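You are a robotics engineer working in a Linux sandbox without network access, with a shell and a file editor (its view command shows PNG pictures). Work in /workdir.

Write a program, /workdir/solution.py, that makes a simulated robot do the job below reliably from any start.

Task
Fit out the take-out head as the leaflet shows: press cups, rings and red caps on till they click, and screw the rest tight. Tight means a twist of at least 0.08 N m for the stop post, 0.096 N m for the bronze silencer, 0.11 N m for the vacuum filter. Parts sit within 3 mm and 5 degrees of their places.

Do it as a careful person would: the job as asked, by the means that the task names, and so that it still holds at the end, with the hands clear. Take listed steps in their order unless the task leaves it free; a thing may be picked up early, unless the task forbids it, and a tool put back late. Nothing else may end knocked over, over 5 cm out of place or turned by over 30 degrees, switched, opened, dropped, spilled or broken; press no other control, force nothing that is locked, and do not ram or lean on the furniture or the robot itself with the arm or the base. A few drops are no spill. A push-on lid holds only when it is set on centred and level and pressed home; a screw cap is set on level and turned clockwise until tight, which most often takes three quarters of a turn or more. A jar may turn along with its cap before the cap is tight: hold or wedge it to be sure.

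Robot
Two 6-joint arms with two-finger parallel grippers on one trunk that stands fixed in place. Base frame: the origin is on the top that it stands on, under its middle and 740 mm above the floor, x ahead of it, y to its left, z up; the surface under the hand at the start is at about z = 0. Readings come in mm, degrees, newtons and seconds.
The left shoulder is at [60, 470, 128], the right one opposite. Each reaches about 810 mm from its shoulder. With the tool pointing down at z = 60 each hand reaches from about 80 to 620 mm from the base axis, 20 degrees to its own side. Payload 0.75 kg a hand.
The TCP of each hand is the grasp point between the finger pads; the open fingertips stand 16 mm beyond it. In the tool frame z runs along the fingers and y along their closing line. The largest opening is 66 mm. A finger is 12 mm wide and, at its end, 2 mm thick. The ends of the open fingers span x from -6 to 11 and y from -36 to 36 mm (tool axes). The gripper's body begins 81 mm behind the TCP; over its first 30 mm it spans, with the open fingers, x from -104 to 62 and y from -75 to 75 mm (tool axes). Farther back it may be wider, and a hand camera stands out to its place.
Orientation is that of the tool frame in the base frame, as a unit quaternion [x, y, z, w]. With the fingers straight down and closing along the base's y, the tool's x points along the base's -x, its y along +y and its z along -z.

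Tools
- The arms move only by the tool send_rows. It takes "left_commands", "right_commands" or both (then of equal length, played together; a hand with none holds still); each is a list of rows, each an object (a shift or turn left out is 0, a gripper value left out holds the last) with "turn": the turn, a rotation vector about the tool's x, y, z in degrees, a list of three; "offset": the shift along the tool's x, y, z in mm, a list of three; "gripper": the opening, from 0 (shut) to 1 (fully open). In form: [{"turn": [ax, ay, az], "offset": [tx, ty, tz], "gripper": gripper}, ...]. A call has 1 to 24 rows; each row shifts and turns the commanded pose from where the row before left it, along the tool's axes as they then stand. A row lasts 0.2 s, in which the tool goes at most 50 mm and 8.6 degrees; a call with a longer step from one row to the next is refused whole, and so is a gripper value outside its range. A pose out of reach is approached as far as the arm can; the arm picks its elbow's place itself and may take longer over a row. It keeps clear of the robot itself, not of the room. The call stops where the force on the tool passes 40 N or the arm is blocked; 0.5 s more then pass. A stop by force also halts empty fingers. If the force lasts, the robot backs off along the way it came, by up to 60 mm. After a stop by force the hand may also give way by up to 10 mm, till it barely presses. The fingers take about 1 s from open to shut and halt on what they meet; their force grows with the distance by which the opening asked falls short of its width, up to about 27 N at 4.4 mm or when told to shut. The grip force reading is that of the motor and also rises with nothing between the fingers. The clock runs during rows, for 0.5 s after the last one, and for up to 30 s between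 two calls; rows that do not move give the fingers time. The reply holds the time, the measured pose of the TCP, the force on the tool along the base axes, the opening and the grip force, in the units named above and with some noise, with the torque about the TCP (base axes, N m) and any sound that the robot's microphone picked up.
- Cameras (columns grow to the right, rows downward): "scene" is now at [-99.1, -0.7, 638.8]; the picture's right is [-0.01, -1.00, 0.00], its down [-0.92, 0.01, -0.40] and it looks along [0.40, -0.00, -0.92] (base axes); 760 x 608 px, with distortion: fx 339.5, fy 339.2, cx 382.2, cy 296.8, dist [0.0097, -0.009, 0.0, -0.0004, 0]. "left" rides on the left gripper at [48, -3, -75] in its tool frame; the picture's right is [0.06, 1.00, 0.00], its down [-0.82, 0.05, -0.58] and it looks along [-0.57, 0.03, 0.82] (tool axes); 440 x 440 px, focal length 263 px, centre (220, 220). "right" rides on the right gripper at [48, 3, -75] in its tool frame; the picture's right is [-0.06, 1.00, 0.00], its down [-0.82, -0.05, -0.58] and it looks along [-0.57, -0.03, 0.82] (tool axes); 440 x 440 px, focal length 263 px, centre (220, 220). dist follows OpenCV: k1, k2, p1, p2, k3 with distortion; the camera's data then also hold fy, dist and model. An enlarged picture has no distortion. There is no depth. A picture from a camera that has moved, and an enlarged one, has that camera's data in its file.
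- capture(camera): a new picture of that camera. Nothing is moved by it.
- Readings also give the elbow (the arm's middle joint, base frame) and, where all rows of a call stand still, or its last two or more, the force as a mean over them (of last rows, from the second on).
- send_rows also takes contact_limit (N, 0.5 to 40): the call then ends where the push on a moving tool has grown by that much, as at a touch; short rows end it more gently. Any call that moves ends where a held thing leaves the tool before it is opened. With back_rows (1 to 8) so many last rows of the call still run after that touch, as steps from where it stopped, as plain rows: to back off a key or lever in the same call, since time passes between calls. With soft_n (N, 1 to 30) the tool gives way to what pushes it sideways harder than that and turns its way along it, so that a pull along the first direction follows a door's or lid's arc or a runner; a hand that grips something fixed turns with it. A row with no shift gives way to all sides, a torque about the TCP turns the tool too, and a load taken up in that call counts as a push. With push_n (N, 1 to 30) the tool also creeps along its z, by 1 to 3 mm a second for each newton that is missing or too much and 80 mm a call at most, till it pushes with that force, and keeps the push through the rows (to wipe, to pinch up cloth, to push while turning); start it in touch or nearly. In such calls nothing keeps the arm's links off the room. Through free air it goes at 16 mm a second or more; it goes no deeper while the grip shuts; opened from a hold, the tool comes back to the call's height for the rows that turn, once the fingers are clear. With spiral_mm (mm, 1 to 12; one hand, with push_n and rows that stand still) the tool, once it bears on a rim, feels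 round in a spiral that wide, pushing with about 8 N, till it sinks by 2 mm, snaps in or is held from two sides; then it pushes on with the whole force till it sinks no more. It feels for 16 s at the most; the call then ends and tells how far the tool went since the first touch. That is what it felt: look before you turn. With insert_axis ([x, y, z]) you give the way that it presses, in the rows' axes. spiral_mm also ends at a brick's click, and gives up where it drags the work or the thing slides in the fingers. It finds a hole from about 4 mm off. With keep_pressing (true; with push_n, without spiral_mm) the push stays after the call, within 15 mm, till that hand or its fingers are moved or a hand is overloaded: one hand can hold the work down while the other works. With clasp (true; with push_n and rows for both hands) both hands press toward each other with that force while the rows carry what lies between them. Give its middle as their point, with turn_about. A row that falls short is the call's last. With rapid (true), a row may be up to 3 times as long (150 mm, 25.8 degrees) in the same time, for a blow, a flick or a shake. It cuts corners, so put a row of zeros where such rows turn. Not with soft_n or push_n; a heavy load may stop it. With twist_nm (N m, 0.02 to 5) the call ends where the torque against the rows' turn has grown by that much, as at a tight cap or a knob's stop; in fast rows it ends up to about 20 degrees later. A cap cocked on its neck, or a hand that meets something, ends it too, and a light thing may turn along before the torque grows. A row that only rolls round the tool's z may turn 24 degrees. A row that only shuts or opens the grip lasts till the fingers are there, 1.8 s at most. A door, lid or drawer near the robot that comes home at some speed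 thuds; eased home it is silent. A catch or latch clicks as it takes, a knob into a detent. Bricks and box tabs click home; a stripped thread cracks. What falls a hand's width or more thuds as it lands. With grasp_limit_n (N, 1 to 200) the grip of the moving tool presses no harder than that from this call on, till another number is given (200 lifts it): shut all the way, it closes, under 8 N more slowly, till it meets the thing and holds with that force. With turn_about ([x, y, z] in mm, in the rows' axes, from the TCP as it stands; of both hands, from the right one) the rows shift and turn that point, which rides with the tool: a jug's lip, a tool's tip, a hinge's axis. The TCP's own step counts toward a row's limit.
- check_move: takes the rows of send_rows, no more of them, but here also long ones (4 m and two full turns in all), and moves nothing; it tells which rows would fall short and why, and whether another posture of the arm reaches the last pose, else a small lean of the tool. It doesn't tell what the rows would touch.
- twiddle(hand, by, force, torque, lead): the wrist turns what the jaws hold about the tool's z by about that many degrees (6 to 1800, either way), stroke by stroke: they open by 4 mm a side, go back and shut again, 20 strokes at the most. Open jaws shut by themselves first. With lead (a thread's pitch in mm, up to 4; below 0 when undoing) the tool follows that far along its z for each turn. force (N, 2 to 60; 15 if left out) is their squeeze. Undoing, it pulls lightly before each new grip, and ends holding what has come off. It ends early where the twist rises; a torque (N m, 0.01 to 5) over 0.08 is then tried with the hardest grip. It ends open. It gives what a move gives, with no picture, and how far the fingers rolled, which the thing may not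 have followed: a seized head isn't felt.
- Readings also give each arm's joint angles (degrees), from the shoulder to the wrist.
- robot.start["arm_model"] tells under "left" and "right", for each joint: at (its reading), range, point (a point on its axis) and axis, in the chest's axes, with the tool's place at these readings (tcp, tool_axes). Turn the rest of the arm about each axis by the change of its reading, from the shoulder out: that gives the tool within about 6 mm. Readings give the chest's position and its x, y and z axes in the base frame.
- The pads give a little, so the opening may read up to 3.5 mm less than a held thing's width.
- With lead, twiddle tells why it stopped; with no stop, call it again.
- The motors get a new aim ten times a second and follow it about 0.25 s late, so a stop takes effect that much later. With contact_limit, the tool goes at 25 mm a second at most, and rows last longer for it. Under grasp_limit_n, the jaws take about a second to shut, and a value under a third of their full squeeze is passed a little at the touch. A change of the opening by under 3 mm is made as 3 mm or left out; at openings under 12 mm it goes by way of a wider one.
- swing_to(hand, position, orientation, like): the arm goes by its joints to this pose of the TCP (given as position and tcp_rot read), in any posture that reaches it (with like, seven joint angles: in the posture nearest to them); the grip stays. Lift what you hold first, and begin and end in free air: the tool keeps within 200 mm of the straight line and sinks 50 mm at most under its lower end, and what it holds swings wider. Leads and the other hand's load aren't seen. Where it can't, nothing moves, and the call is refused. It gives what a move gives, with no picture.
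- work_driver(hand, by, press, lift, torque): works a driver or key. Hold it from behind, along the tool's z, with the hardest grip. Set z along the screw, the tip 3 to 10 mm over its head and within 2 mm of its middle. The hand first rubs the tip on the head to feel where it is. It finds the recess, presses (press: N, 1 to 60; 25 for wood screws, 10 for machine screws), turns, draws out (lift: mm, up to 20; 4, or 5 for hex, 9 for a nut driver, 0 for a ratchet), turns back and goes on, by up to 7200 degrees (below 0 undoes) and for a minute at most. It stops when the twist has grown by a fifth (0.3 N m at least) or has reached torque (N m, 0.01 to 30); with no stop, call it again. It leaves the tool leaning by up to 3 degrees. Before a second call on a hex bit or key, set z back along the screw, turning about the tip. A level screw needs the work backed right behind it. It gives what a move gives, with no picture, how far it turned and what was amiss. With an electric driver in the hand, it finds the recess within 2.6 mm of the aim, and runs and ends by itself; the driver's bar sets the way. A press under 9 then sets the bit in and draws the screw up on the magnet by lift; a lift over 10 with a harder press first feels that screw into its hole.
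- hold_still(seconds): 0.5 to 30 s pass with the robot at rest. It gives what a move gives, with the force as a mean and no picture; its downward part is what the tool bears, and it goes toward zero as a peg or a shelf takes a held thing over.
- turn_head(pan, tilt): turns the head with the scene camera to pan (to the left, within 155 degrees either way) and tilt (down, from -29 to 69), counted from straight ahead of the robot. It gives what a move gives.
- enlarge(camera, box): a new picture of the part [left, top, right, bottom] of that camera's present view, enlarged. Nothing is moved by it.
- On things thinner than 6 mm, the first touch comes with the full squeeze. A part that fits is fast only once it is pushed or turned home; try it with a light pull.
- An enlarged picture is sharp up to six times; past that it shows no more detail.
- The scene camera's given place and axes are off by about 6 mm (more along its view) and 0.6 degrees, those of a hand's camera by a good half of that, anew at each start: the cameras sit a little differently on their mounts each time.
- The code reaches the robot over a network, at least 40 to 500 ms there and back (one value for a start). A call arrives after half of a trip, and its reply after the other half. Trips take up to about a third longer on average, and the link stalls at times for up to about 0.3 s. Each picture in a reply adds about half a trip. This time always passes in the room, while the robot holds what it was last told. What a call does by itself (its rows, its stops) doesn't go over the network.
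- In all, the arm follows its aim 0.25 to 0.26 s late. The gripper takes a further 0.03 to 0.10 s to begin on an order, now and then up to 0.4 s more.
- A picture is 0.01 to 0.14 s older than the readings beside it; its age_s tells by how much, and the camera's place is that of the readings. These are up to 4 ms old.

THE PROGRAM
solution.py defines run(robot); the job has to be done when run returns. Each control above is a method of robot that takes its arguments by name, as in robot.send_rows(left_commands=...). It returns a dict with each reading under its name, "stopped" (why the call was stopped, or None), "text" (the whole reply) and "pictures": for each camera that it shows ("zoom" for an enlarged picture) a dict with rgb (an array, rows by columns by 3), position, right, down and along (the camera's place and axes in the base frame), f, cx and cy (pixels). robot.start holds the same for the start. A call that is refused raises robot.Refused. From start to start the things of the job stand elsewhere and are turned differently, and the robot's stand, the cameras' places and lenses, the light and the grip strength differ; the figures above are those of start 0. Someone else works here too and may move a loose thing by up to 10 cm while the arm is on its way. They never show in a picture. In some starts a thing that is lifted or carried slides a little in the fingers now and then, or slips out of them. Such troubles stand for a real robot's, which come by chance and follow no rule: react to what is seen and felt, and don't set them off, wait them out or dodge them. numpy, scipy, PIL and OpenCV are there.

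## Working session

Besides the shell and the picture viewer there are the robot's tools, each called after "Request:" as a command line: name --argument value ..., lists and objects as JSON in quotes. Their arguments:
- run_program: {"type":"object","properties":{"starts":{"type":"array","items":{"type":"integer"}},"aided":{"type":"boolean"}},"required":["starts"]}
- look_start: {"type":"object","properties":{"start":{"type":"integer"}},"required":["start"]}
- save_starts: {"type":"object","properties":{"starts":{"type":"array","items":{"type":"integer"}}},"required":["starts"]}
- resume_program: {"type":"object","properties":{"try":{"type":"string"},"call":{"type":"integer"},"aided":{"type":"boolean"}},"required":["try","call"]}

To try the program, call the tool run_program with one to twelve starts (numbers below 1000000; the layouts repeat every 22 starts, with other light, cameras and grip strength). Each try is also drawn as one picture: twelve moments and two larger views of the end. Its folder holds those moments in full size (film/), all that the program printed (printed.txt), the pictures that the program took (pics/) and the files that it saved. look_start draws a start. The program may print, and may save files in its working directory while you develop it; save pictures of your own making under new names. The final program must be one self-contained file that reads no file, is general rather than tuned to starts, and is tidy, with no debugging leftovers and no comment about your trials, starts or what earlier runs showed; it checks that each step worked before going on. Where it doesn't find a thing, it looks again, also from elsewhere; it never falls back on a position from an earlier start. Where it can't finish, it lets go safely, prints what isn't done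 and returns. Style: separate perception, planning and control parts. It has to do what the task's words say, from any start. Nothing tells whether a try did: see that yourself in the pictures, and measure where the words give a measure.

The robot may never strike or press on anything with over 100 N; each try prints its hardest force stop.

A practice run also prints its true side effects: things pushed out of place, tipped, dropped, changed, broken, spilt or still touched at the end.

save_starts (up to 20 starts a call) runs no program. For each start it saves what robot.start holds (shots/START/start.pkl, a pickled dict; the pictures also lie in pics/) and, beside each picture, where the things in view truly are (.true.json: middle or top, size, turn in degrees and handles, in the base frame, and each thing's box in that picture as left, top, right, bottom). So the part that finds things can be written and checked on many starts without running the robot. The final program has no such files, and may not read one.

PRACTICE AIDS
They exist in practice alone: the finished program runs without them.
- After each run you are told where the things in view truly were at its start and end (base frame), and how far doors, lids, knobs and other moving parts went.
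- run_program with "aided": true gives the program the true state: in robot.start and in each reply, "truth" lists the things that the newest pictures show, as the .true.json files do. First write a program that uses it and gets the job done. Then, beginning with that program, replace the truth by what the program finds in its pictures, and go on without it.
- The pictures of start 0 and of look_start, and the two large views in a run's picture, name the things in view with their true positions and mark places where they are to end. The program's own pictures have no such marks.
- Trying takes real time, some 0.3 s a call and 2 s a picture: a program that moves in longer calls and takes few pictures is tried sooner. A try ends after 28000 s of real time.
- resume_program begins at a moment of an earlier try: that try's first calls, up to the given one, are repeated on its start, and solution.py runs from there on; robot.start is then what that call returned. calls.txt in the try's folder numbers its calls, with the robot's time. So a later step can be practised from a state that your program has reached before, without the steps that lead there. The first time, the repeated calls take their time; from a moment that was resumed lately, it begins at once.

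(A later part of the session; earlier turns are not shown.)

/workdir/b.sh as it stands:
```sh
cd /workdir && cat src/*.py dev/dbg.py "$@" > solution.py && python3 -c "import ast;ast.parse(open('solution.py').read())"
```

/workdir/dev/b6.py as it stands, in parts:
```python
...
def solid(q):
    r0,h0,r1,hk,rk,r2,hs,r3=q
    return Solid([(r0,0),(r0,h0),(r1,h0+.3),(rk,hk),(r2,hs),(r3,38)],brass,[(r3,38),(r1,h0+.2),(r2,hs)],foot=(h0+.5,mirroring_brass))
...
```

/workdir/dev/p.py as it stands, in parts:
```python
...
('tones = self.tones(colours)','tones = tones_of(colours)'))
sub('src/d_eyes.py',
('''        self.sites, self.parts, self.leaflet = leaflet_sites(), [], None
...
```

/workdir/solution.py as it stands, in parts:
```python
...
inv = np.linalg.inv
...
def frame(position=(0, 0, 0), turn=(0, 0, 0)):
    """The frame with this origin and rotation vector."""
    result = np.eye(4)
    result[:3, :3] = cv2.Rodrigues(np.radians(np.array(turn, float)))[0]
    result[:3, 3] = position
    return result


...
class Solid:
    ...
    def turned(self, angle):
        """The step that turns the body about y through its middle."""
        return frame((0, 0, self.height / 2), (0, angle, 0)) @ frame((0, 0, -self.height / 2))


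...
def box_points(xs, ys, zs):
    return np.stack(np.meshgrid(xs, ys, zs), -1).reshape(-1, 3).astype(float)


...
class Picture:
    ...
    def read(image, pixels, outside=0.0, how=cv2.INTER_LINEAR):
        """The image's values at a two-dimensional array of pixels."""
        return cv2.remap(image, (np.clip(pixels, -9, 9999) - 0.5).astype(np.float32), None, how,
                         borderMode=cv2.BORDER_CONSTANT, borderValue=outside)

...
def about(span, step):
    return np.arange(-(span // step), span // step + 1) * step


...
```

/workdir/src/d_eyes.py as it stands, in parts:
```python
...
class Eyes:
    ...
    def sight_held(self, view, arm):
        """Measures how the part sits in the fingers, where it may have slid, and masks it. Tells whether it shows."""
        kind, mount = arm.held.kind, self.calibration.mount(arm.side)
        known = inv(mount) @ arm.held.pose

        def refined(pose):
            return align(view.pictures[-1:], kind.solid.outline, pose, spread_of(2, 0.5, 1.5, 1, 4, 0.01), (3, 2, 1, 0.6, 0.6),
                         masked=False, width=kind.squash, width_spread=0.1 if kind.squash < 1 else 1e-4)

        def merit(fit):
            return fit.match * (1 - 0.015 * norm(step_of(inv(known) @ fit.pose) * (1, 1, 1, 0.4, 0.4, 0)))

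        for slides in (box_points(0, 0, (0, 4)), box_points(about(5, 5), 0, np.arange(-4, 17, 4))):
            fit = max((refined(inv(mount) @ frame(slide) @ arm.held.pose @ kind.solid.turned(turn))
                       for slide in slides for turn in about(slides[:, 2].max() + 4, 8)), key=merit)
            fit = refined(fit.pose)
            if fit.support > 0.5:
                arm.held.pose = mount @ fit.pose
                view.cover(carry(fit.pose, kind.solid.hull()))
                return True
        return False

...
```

```bash
cd /workdir; cat src/g_job.py
```

```text
class Job:
    ATTEMPTS = 7

    def __init__(self, robot):
        self.robot, self.eyes = robot, Eyes(robot)
        self.calibration = self.eyes.calibration
        self.arms = [Arm(robot, side, self.calibration) for side in SIDES]

    # Getting about

    def travel(self, arm, goal):
        """Takes a hand to this stance, or to travelling height above it, with the other hand out of the way."""
        if goal is not PARKED:
            self.make_room_for(arm)
        arm.rise_to(TRAVEL_HEIGHT)
        goal = np.r_[goal[:2], max(goal[2], TRAVEL_HEIGHT), goal[3:]]
        arm.glide(plan_route(Room(self.eyes), arm.chain, arm.shape, arm.stance, goal))

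    def park(self, arm):
        if abs(arm.stance - PARKED)[:3].max() > 20:
            self.travel(arm, PARKED)

    def make_room_for(self, arm):
        for other in self.arms:
            if other is not arm:
                self.park(other)

    def hover(self, arm, tool):
        self.travel(arm, stance_of(arm.chain, tool))
        arm.settle(tool, 4, tries=3)

    def reachable(self, ways):
        """The first of these ways down that its arm can go, with room to spare if there is one like that."""
        for margin, clearance in ((8, 2), (0, -1)):
            for way in ways:
                if way.clearance > clearance:
                    arm, = (arm for arm in self.arms if arm.chain is way.chain)
                    self.make_room_for(arm)
                    if arm.can_descend(way.tool, margin):
                        return arm, way
        raise Mishap('there is no clear way for a hand')

    def nearest_arm(self, point):
        return min(self.arms, key=lambda arm: distance_from(arm.chain, point))

    # Looking about

    def survey(self):
        for arm in self.arms:
            self.park(arm)
        self.eyes.survey()

    def search(self, kind):
        """Looks over the table with the hands' cameras for a part that the scene camera doesn't show."""
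        for arm in self.arms:
            arm.grip(Arm.FULL_OPENING)
            for stance in plan_sweep(Room(self.eyes), arm.chain):
                self.travel(arm, stance)
                self.eyes.sight_parts(self.eyes.hand_view(arm, close=False), carry(arm.tool, (-30, 0, 0)), 140)
                if self.eyes.loose(kind):
                    return
        raise Mishap(f'no loose {kind.name} is to be seen')

    def prepare(self):
        """Clears the view, then calibrates each arm on the plate."""
        for arm in self.arms:
            start = arm.stance
            arm.glide(stances_through([start, np.r_[CORRIDOR, start[1:]], PARKED]))
        self.eyes.survey()
        for arm in self.arms:
            good = 0
            for stance in plan_looks(Room(self.eyes), arm.chain, self.eyes.plate):
                self.travel(arm, stance)
                arm.settle(tools_at(arm.chain, stance)[0], 25, tries=1)
                good += self.eyes.sight_plate(self.eyes.hand_view(arm, calibrate=not good), lost=not good)
            if good < 2:
                raise Mishap(f'the {arm.side} camera does not find the plate')
        self.calibration.loosen(0)
        self.survey()

    # Handling a loose part

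    def pick(self, part, seat):
        """Picks the part up with the arm that is best placed for it and for its seat. Gives that arm."""
        kind = part.kind
        for _ in range(4):
            arm, way = self.reachable(plan_picks(Room(self.eyes, without=part), [arm.chain for arm in self.arms], part, seat))
            arm.grip(wide_opening(kind))
            self.hover(arm, raised(way.tool, 30) @ frame((0, 0, -30)))
            axis, part = part.pose[:3, 2], self.eyes.sight_around(self.eyes.hand_view(arm, close=False), part)
            grasp = grasp_of(arm.chain, part, way.roll, way.lean)
            if (norm(step_of(inv(way.tool) @ grasp)) < 15 and axis @ part.pose[:3, 2] > 0.9
                    and Room(self.eyes, without=part).clearance_above(grasp, arm.shape) > min(way.clearance - 2, 4)):
                break
        else:
            raise Mishap(f'there is no sure grasp of the {kind.name}')
        for _ in range(2):
            arm.settle(grasp, 1, rise=30, tries=4)
            self.eyes.sight_again(self.eyes.hand_view(arm, wide=False), part)
            grasp = grasp_of(arm.chain, part, way.roll, way.lean)
            if norm((grasp - arm.tool)[:3, 3]) < (1.4 if kind.twist else 2.2):
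                break
        arm.grip(0)
        arm.held = held_by(arm.tool, part)
        if not arm.holds:
            raise Mishap(f'the fingers missed the {kind.name}')
        self.eyes.parts.remove(part)
        arm.rise_to(TRAVEL_HEIGHT)
        self.check_hold(arm)
        return arm

    def check_hold(self, arm):
        if not arm.holds:
            raise Mishap(f'the {arm.held.kind.name} has slipped out of the fingers')

    def let_go(self, arm, kind):
        arm.ease()
        arm.held = None
        arm.grip(2 * kind.solid.radius + 10)

    def lower(self, arm, goal, depth=0.0):
        """Lets the tool sink without force till it rests on something or is at this height over the goal."""
        for _ in range(24):
            height = arm.height_over(goal)
            if height < depth + 0.3 or arm.clicked:
                break
            arm.bear(goal, sink=min(2.5 if height < 15 else 5, height - depth + 0.5))
            if arm.height_over(goal) > height - 0.5:
                break

    def set_down(self, arm, taker):
        """Puts the held part on a free place, as upright as can be, for the taker to pick up. Gives the part."""
        kind, tilt = arm.held.kind, resting_tilt(pivot_of(arm.held))
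        _, way = self.reachable(plan_deposits(Room(self.eyes), self.eyes.plate, arm.chain, arm.held, taker.chain))
        self.hover(arm, raised(way.tool, 45))
        self.check_hold(arm)
        seen = self.eyes.sight_held(self.eyes.hand_view(arm, wide=False), arm)
        goal = depositing(arm.chain, arm.held, way.place, way.roll, tilt)
        arm.settle(raised(goal, 5 if seen else 16), 2)
        arm.clicked = False
        self.lower(arm, goal, -4)
        self.let_go(arm, kind)
        self.eyes.parts.append(resting_at(arm.chain, kind, way.place, way.roll, tilt))
        arm.rise_to(TRAVEL_HEIGHT)
        return self.eyes.parts[-1]

    def fetch(self, site):
        """Gives an arm that holds a part for this site foot down, after standing it up or passing it over."""
        if not self.eyes.loose(site.kind):
            self.survey()
        if not self.eyes.loose(site.kind):
            self.search(site.kind)
        seat = self.eyes.seat(site)
        parts = sorted(self.eyes.loose(site.kind), key=lambda part: (not part.upright, norm(part.middle - seat)))
        part = parts[site.attempts // 2 % len(parts)]
        site.attempts += 1
        for _ in range(5):
            arm = self.pick(part, seat)
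            slanted = abs(pivot_of(arm.held)) > SLIGHT + 3
            if not slanted and distance_from(arm.chain, seat) <= REACH:
                return arm
            part = self.set_down(arm, arm if slanted else self.nearest_arm(seat))
        raise Mishap(f'the {site.kind.name} does not get to where it is needed')

    # Working at a site

    def best_roll(self, arm, site, tool_for):
        return self.reachable(plan_seatings(Room(self.eyes, without=site), arm.chain, site.kind, tool_for))[1].roll

    def seating_roll(self, arm, site):
        return self.best_roll(arm, site, lambda roll: seating(arm.chain, arm.held, self.eyes.seat(site), roll))

    def look_at_held(self, arm, view):
        self.check_hold(arm)
        if not self.eyes.sight_held(view, arm) or abs(pivot_of(arm.held)) > SLIGHT + 8:
            raise Mishap(f'the {arm.held.kind.name} does not sit well in the fingers')

    def line_up(self, arm, site, roll):
        """Brings the held part just over its pin. Gives the tool's frame for the part in its seat."""
        kind = site.kind
        above = (CUP.seat + CUP.solid.height - RING.seat if kind is RING else kind.entry) + 1.5

        def goal():
            return seating(arm.chain, arm.held, self.eyes.seat(site), roll)

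        self.hover(arm, raised(goal(), max(kind.entry + 35, above + 20)))
        view = self.eyes.hand_view(arm)
        self.look_at_held(arm, view)
        self.calibration.loosen(2, arm.side)
        if not self.eyes.sight_plate(view):
            raise Mishap('the plate is not where it was')
        for _ in range(3):
            aimed = goal()
            arm.settle(raised(aimed, above), 0.6)
            self.look_at_held(arm, self.eyes.hand_view(arm, wide=False))
            if norm((goal() - aimed)[:2, 3]) < 0.7:
                break
        arm.clicked = False
        return goal()

    def gap_at(self, arm, site):
        self.calibration.loosen(3, arm.side)
        return self.eyes.sight_fitted(self.eyes.hand_view(arm), site)

    def come_back(self, arm, site, opening, goal, above=0.0):
        """Brings the fingers to a part that sits on its pin; the goal gives their frame for the part in its seat."""
        arm.grip(opening)
        self.hover(arm, raised(goal(), 45))
        gap = self.gap_at(arm, site)
        arm.settle(raised(goal(), gap + above), 0.6)
        arm.clicked = False

    def press(self, arm, goal, jam=np.inf):
        """Pushes harder and harder till the part clicks home. Gives up early if it stays above the jam's height."""
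        self.lower(arm, goal)
        for force in range(2, 25, 2):
            if arm.clicked or arm.stopped or arm.height_over(goal) < -4 or (force > 10 and arm.height_over(goal) > jam):
                break
            arm.bear(goal, sink=1, force=force)
        return arm.clicked or arm.height_over(goal) < jam

    def press_on(self, arm, site):
        roll = self.seating_roll(arm, site)
        for jam in (site.kind.entry - 4, site.kind.entry - 4, np.inf):
            if self.press(arm, self.line_up(arm, site, roll), jam):
                break
        site.filled = True
        self.let_go(arm, site.kind)
        return arm.clicked

    def press_again(self, arm, site):
        """Pushes with the fingertips on top of a part that sits on its pin."""
        solid = site.kind.solid

        def tool_for(roll):
            return holding(arm.chain, self.eyes.seat(site) + (0, 0, solid.height), (3.5, 0, TIP), roll, 0)

        roll = self.best_roll(arm, site, tool_for)
        self.come_back(arm, site, 2 * solid.radius - 5.5 if solid.bore else 3, lambda: tool_for(roll), above=3)
        self.press(arm, tool_for(roll))
        arm.ease()
        return True

    def stroke_at(self, arm, site):
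        return plan_stroke(Room(self.eyes, without=site), arm.chain, site.kind, self.eyes.seat(site))

    def screw_on(self, arm, site):
        stroke, centred = self.stroke_at(arm, site), is_centred(arm.held)
        goal = self.line_up(arm, site, stroke[0] if centred else self.seating_roll(arm, site))
        self.lower(arm, goal)
        arm.bear(goal, sink=1, force=2)
        centred, arm.held, site.filled = centred and is_centred(arm.held), None, True
        if centred:
            return self.tighten(arm, site.kind, *stroke)
        self.let_go(arm, site.kind)
        return self.screw_again(arm, site)

    def screw_again(self, arm, site):
        """Takes hold squarely of a part that sits on its pin, and tightens it."""
        stroke = self.stroke_at(arm, site)

        def goal():
            return grasp_of(arm.chain, Part(site.kind, frame(self.eyes.seat(site))), stroke[0], 0)

        self.come_back(arm, site, wide_opening(site.kind), goal)
        arm.grip(0)
        arm.bear(goal(), sink=1, force=2)
        return self.tighten(arm, site.kind, *stroke)

    def tighten(self, arm, kind, first, last):
        """Screws stroke by stroke till the twist rises, then in small steps. Tells whether it got tight."""
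        twist = 0
        for stroke in range(int(1700 // (first - last)) + 1):
            if stroke:
                arm.grip(2 * kind.solid.radius + 9)
                arm.roll(arm.stance[3] - first)
                arm.grip(0)
            arm.roll(arm.stance[3] - last, twist_nm=kind.twist + 0.01)
            if arm.stopped:
                for _ in range(6):
                    arm.roll(5)
                    twist = max(twist, arm.twist)
                    if twist > 1.6 * kind.twist + 0.08:
                        break
                break
            if not stroke:
                arm.ease()
        arm.grip(2 * kind.solid.radius + 10)
        return twist > kind.twist + 0.08

    # The whole job

    def fit(self, site):
        screwed = site.kind.twist > 0
        if site.filled:
            arm = self.nearest_arm(self.eyes.seat(site))
            home = (self.screw_again if screwed else self.press_again)(arm, site)
        else:
            arm = self.fetch(site)
            home = (self.screw_on if screwed else self.press_on)(arm, site)
        arm.rise_to(arm.tool[2, 3] + 45)
        site.done = self.gap_at(arm, site) < (2.5 if arm.clicked else 1.5) and home
        if not site.done:
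            raise Mishap(f'the {site.kind.name} is not home')

    def stand_down(self):
        """Puts down whatever a hand still holds, and takes both out of the way."""
        for arm in self.arms:
            if arm.holds:
                self.set_down(arm, arm)
            arm.held = None
            if arm.shut:
                arm.grip(arm.opening + 10)
        for arm in self.arms:
            self.park(arm)

    def persist(self, step, *arguments):
        """Tries a step till it works, taking stock anew after each mishap."""
        for attempt in range(self.ATTEMPTS):
            try:
                if attempt:
                    self.stand_down()
                    self.eyes.survey()
                return step(*arguments)
            except (Mishap, self.robot.Refused) as mishap:
                print(f'Setback: {mishap}')
        raise Mishap('no attempt is left')

    def do(self):
        self.persist(self.prepare)
        for site in self.eyes.sites:
            self.persist(self.fit, site)


def run(robot):
    job = Job(robot)
    for step in (job.do, job.stand_down):
        try:
            step()
        except (Mishap, robot.Refused) as trouble:
            print(f'Stopped: {trouble}')
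    missing = [site.kind.name for site in job.eyes.sites if not site.done]
    print('Not done: ' + ', '.join(missing) if missing else 'The take-out head is fitted out.')
```

```bash
cd /workdir; ls -la runs/022_start0 | head; cat runs/022_start0/printed.txt | head -20; ls dev; cat dev/replay.py; cat dev/lib.py | head -60; cat dev/t.sh; cat dev/resume.py dev/snap.py; cat dev/c2.py dev/c7.py
```

```text
total 1904
drwxr-xr-x  4 agent agent    4096 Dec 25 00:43 .
drwxr-xr-x 37 agent agent    4096 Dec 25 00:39 ..
-rw-r--r--  1 agent agent    2472 Jan  1  1970 calls.txt
drwxr-xr-x  2 agent agent    4096 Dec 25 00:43 film
-rw-r--r--  1 agent agent 1145484 Jan  1  1970 film.png
-rw-r--r--  1 agent agent  688467 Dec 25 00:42 log.pkl
drwxr-xr-x  2 agent agent    4096 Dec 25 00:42 pics
-rw-r--r--  1 agent agent       8 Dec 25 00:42 printed.txt
-rw-r--r--  1 agent agent   79790 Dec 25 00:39 solution.py
cpu 0 s
T6.pkl
T6b.pkl
a1.py
a10.py
a11.py
a12.py
a13.py
a14.py
a15.py
a16.py
a17.py
a18.py
a19.py
a2.py
a3.py
a4.py
a5.py
a6.py
a7.py
a8.py
a9.py
b1.py
b10.py
b2.py
b3.py
b4.py
b5.py
b6.py
b7.py
b8.py
b9.py
base.py
c1.py
c2.py
c3.py
c4.py
c5.py
c6.py
c7.py
c8.py
dbg.py
e10.py
e11.py
e2.py
e3.py
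e4.py
e5.py
e6.py
e7.py
e8.py
e9.py
fit.py
kin.py
lib.py
only_prepare.py
p.py
replay.py
resume.py
snap.py
snap_021_start0_100.pkl
snap_021_start3_100.pkl
sub.py
t.sh
x.py
x1.py
exec(open('/workdir/dev/lib.py').read())
exec(open('/workdir/dev/dbg.py').read()); STATE['replay']=True
class Done(Exception): pass
class Replay:
    class Refused(Exception): pass
    def __init__(s,run,upto=10**9): s.run=run; s.L=pickle.load(open(f'/workdir/runs/{run}/log.pkl','rb')); s.start=s.L[0][2]; s.i=0; s.upto=upto
    def load(s,i):
        if not hasattr(s.__class__,'x') and 'files' not in s.__dict__:
            fs=sorted(glob.glob(f'/workdir/runs/{s.run}/pics/*.png'),key=lambda f:int(f.split('/')[-1].split('_')[0]))[3:]
            s.files=dict(zip([k for k,e in enumerate(s.L) if k and e[2].get('pictures')],fs))
        r=s.L[i][2]
        return dict(r,pictures={c:dict(p,rgb=cv2.imread(s.files[i])[...,::-1].copy()) for c,p in (r.get('pictures') or {}).items()})
    def __getattr__(s,name):
        def call(**kw):
            s.i+=1
            if s.i>=len(s.L) or s.i>s.upto or s.L[s.i][0]!=name: raise Done((s.i,name))
            return s.load(s.i)
        return call
def replay(run,upto=10**9):
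    del LOG[:]; del TRACE[:]; j=Job(Recorder(Replay(run,upto)))
    try: j.do()
    except Done as e: _print('replay ends',e)
    return j
def crop(im,pic,point,half,sc=2):
    u,v=(pic.project(point)*sc).astype(int); im=np.pad(im,((half,half),(half,half),(0,0))); return im[max(v,0):max(v,0)+2*half,max(u,0):max(u,0)+2*half]
import sys,glob,pickle,json,time
sys.path.insert(0,'/workdir')
for _f in sorted(glob.glob('/workdir/src/*.py')): exec(compile(open(_f).read(),_f,'exec'),globals())
import mont
np.set_printoptions(precision=2, suppress=True, linewidth=200)
def given(p): return frame_of(np.array([p['right'],p['down'],p['along']]).T,p['position'])
def draw(pic,pose,outline,width=1.,sc=2,im=None,mask=True,col=None):
    if im is None:
        im=np.clip(pic.colours[...,::-1]**.8*3.0,0,255).astype(np.uint8)
        if mask: im[cv2.morphologyEx((pic.clear>0).astype(np.uint8),cv2.MORPH_GRADIENT,np.ones((2,2)))>0]=(255,255,0)
        im=cv2.resize(im,None,fx=sc,fy=sc,interpolation=cv2.INTER_CUBIC)
    s=np.array([1,width,1]); eye=inv(pose)[:3,3]
    for e in outline(eye/s,np.clip(3*norm(eye)/pic.focal,1,2.5)):
        for u,v in pic.project(carry(pose,e.points*s)):
            if abs(u)<4000 and abs(v)<4000: cv2.circle(im,(int((u*sc-.5)*8),int((v*sc-.5)*8)),9,col or ((255,0,255) if e.inside else (0,255,0)),-1,cv2.LINE_AA,3)
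    return im
#!/bin/bash
# t.sh run pattern before after
grep -v "^      [a-z]*\((LY.*)\)\? q" runs/$1/trace.txt | grep -m${5:-1} -B$3 -A$4 -- "$2" | sed 's/ plate \[.*//; s/ drift.*//' | cut -c1-${W:-175}

def restore(robot, name):
    S = pickle.load(open(f'/workdir/dev/snap_{name}.pkl', 'rb')); robot.start = S['start']; j = Job(robot); K = {k.name: k for k in KINDS}
    vars(j.calibration).update(S['cal']); j.eyes.leaflet = S['leaflet']
    for s, (f, d) in zip(j.eyes.sites, S['sites']): s.filled, s.done = f, d
    j.eyes.parts = [Part(K[n], p) for n, p in S['parts']]
    for a, v, h in zip(j.arms, S['arms'], S['held']): vars(a).update(v); a.held = h and Part(K[h[0]], h[1])
    return j
def true(kind, near):
    t = min([t for t in STATE['truth'] if t['name'] == kind.name], key=lambda t: norm(np.array(t['centre'])[:2] - near[:2])); return (t['centre'], t['tilt'], t['yaw'])
# snap.py run N : state of the run's own program just before call N+1
import sys,glob,pickle,cv2
run_,N=sys.argv[1],int(sys.argv[2])
exec(open(f'/workdir/runs/{run_}/solution.py').read()); STATE['replay']=True
exec(open('/workdir/dev/replay.py').read().split("STATE['replay']=True")[1])
j=replay(run_,N); j.calibration.loosen(0); E=j.eyes
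S=dict(start=LOG[0][2],cal={k:getattr(j.calibration,k) for k in('state','spread','prior_state','prior_spread')},leaflet=E.leaflet,
  sites=[(s.filled,s.done) for s in E.sites],parts=[(p.kind.name,p.pose) for p in E.parts],
  arms=[{k:v for k,v in vars(a).items() if isinstance(v,(np.ndarray,float,int,str))} for a in j.arms],held=[a.held and (a.held.kind.name,a.held.pose) for a in j.arms])
pickle.dump(S,open(f'/workdir/dev/snap_{run_}_{N}.pkl','wb'))
_print(open(f'/workdir/runs/{run_}/calls.txt').read().split('\n')[N-1], LOG[-1][0], LOG[-1][2].get('t'))
import glob,re,sys,pickle,numpy as np
from scipy.spatial.transform import Rotation as R
np.set_printoptions(precision=1,suppress=True,linewidth=200)
rows=[]
for f in sorted(glob.glob(f'runs/{sys.argv[1]}*/trace.txt')):
    L=pickle.load(open(f.replace('trace.txt','log.pkl'),'rb'))
    for blk in re.split(r'\n(?=#\d+ fit ==)',open(f).read())[1:]:
        kind=re.search(r'=+ (\w+ \w+)',blk).group(1)
        seg=blk[blk.rfind(' pick w '):]
        if 'sight_fitted' not in seg: continue
        a,w=re.findall(r'#(\d+) sight_held.*? w (\S+)',seg)[-1]; b=int(re.findall(r'#(\d+) sight_fitted',seg)[0]); a=int(a)
        side=re.findall(r'pick (left|right)',blk)[-1]; tcp=np.array(L[a-1][2][side+'_position']); Rm=R.from_quat(L[a-1][2][side+'_tcp_rot']).as_matrix()
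        def get(i,n): return min([t for t in L[i][2]['truth'] if t['name']==n],key=lambda t:np.linalg.norm(np.array(t['centre'])[:2]-tcp[:2]))
        try: A,B=get(a,kind),get(b-1,kind); pa,pb=get(a,'take-out head plate'),get(b-1,'take-out head plate')
        except ValueError: continue
        m=np.array(re.findall(r'settle miss \[(.*?)\]',seg)[-1].split(),float)
        off=np.array(A['centre'])-B['centre']-m*[1,1,0]; moved=np.abs(np.array(pb['centre'])-pa['centre']).max()>1 or abs(pa['yaw']-pb['yaw'])>1
        sh=np.array([60,470 if side=='left' else -470]); u=(tcp[:2]-sh)/np.linalg.norm(tcp[:2]-sh)
        rows.append((f.split('/')[1][9:],side[0],kind.split()[1],moved,*(Rm.T@(off*[1,1,0]))[:2],*off[:2],off[:2]@u,np.cross(np.r_[u,0],off)[2],off[2],A['tilt'],float(w)))
for key in (0,2):
  for k in sorted({(r[key],r[1]) for r in rows}):
    s=np.array([r[4:] for r in rows if (r[key],r[1])==k and not r[3]])
    if len(s): print(k,len(s),'moved',sum(r[3] for r in rows if (r[key],r[1])==k),'tool',s[:,:2].mean(0),s[:,:2].std(0),'base',s[:,2:4].mean(0),'rad/tan',s[:,4:6].mean(0),s[:,4:6].std(0),'dz',s[:,6].mean().round(1),'tilt',s[:,7].mean().round(1))
import glob,sys,pickle,numpy as np
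from scipy.spatial.transform import Rotation as R
np.set_printoptions(precision=0,suppress=True,linewidth=200)
for f in sorted(glob.glob(f'runs/{sys.argv[1]}*/log.pkl')):
    L=pickle.load(open(f,'rb')); last={}; pos={}
    for i,(n,kw,r) in enumerate(L):
        if n!='send_rows' or 'truth' not in r: continue
        for t in r['truth']:
            pass
        for s in ('left','right'):
            p=np.array(r[s+'_position']); M=R.from_quat(r[s+'_tcp_rot']).as_matrix()
            t=min([t for t in r['truth'] if 'plate' not in t['name']],key=lambda t:np.linalg.norm(t['centre']-p))
            held=r[s+'_grip_force']>8 and r[s+'_grip_width']>5 and np.linalg.norm(t['centre']-p)<40
            cur=(M.T@(t['centre']-p),t['tilt'],i,p[2],t['name']) if held else None
            o=last.get(s)
            if o and cur and (abs(cur[0][2]-o[0][2])>2.6 or abs(cur[1]-o[1])>=4) and min(p[2],o[3])>0 and len(kw.get(s+'_commands',[]))>2 and 'twist_nm' not in kw: print(f.split('/')[1][9:],i,s[0],t['name'].split()[1],'d',cur[0]-o[0],'tilt',o[1],cur[1],'z %.0f->%.0f'%(o[3],p[2]))
            if o and not held and not any('gripper' in c for c in kw.get(s+'_commands',[])): print(f.split('/')[1][9:],i,s[0],o[4],'LOST',r['stopped'])
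            last[s]=cur
```

```bash
cd /workdir; python3 - <<'E'
s=open('src/d_eyes.py').read()
old=s[s.index("        for slides in (box_points(0, 0, (0, 4))"):s.index("            fit = refined(fit.pose)\n")]
new='''        nearby, far_off = (box_points(0, 0, (0, 4)), 8), (box_points(about(5, 5), 0, np.arange(-4, 17, 4)), 16)
        for slides, most_turn in (nearby, far_off):
            fit = max((refined(inv(mount) @ frame(slide) @ arm.held.pose @ kind.solid.turned(turn))
                       for slide in slides for turn in about(most_turn, 8)), key=merit)
'''
open('src/d_eyes.py','w').write(s.replace(old,new))
E
./b.sh; python3 -m pyflakes solution.py 2>&1 | head; cat dev/c1.py; cat dev/sub.py
```

```text
python3.13: No module named pyflakes
import sys,glob
run_=sys.argv[1]; want=list(map(int,sys.argv[2:]))
exec(open(f'/workdir/runs/{run_}/solution.py').read()); STATE['replay']=True
exec(open('/workdir/dev/replay.py').read().split("STATE['replay']=True")[1])
exec('def draw'+open('/workdir/dev/lib.py').read().split('def draw')[1])
ims=[]
_sh=Eyes.sight_held
def sh(e,v,a):
    try: _sh(e,v,a)
    finally:
        if len(LOG)-1 in want:
            i,pics,outline,p,f=FITS[-1]; ims.append(draw(pics[-1],f.pose,outline,f.width,sc=2))
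Eyes.sight_held=sh
j=replay(run_,max(want))
cv2.imwrite('v/a.png',np.hstack([cv2.resize(i,(600,600)) for i in ims]))
def sub(f,*pairs):
    s=open('/workdir/'+f).read()
    for a,b in pairs:
        assert s.count(a)==1,(f,s.count(a),a)
        s=s.replace(a,b)
    open('/workdir/'+f,'w').write(s)
def cut(f,a,b,new):
    s=open('/workdir/'+f).read(); i=s.index(a); j=s.index(b,i) if b else len(s)
    open('/workdir/'+f,'w').write(s[:i]+new+s[j:])
```

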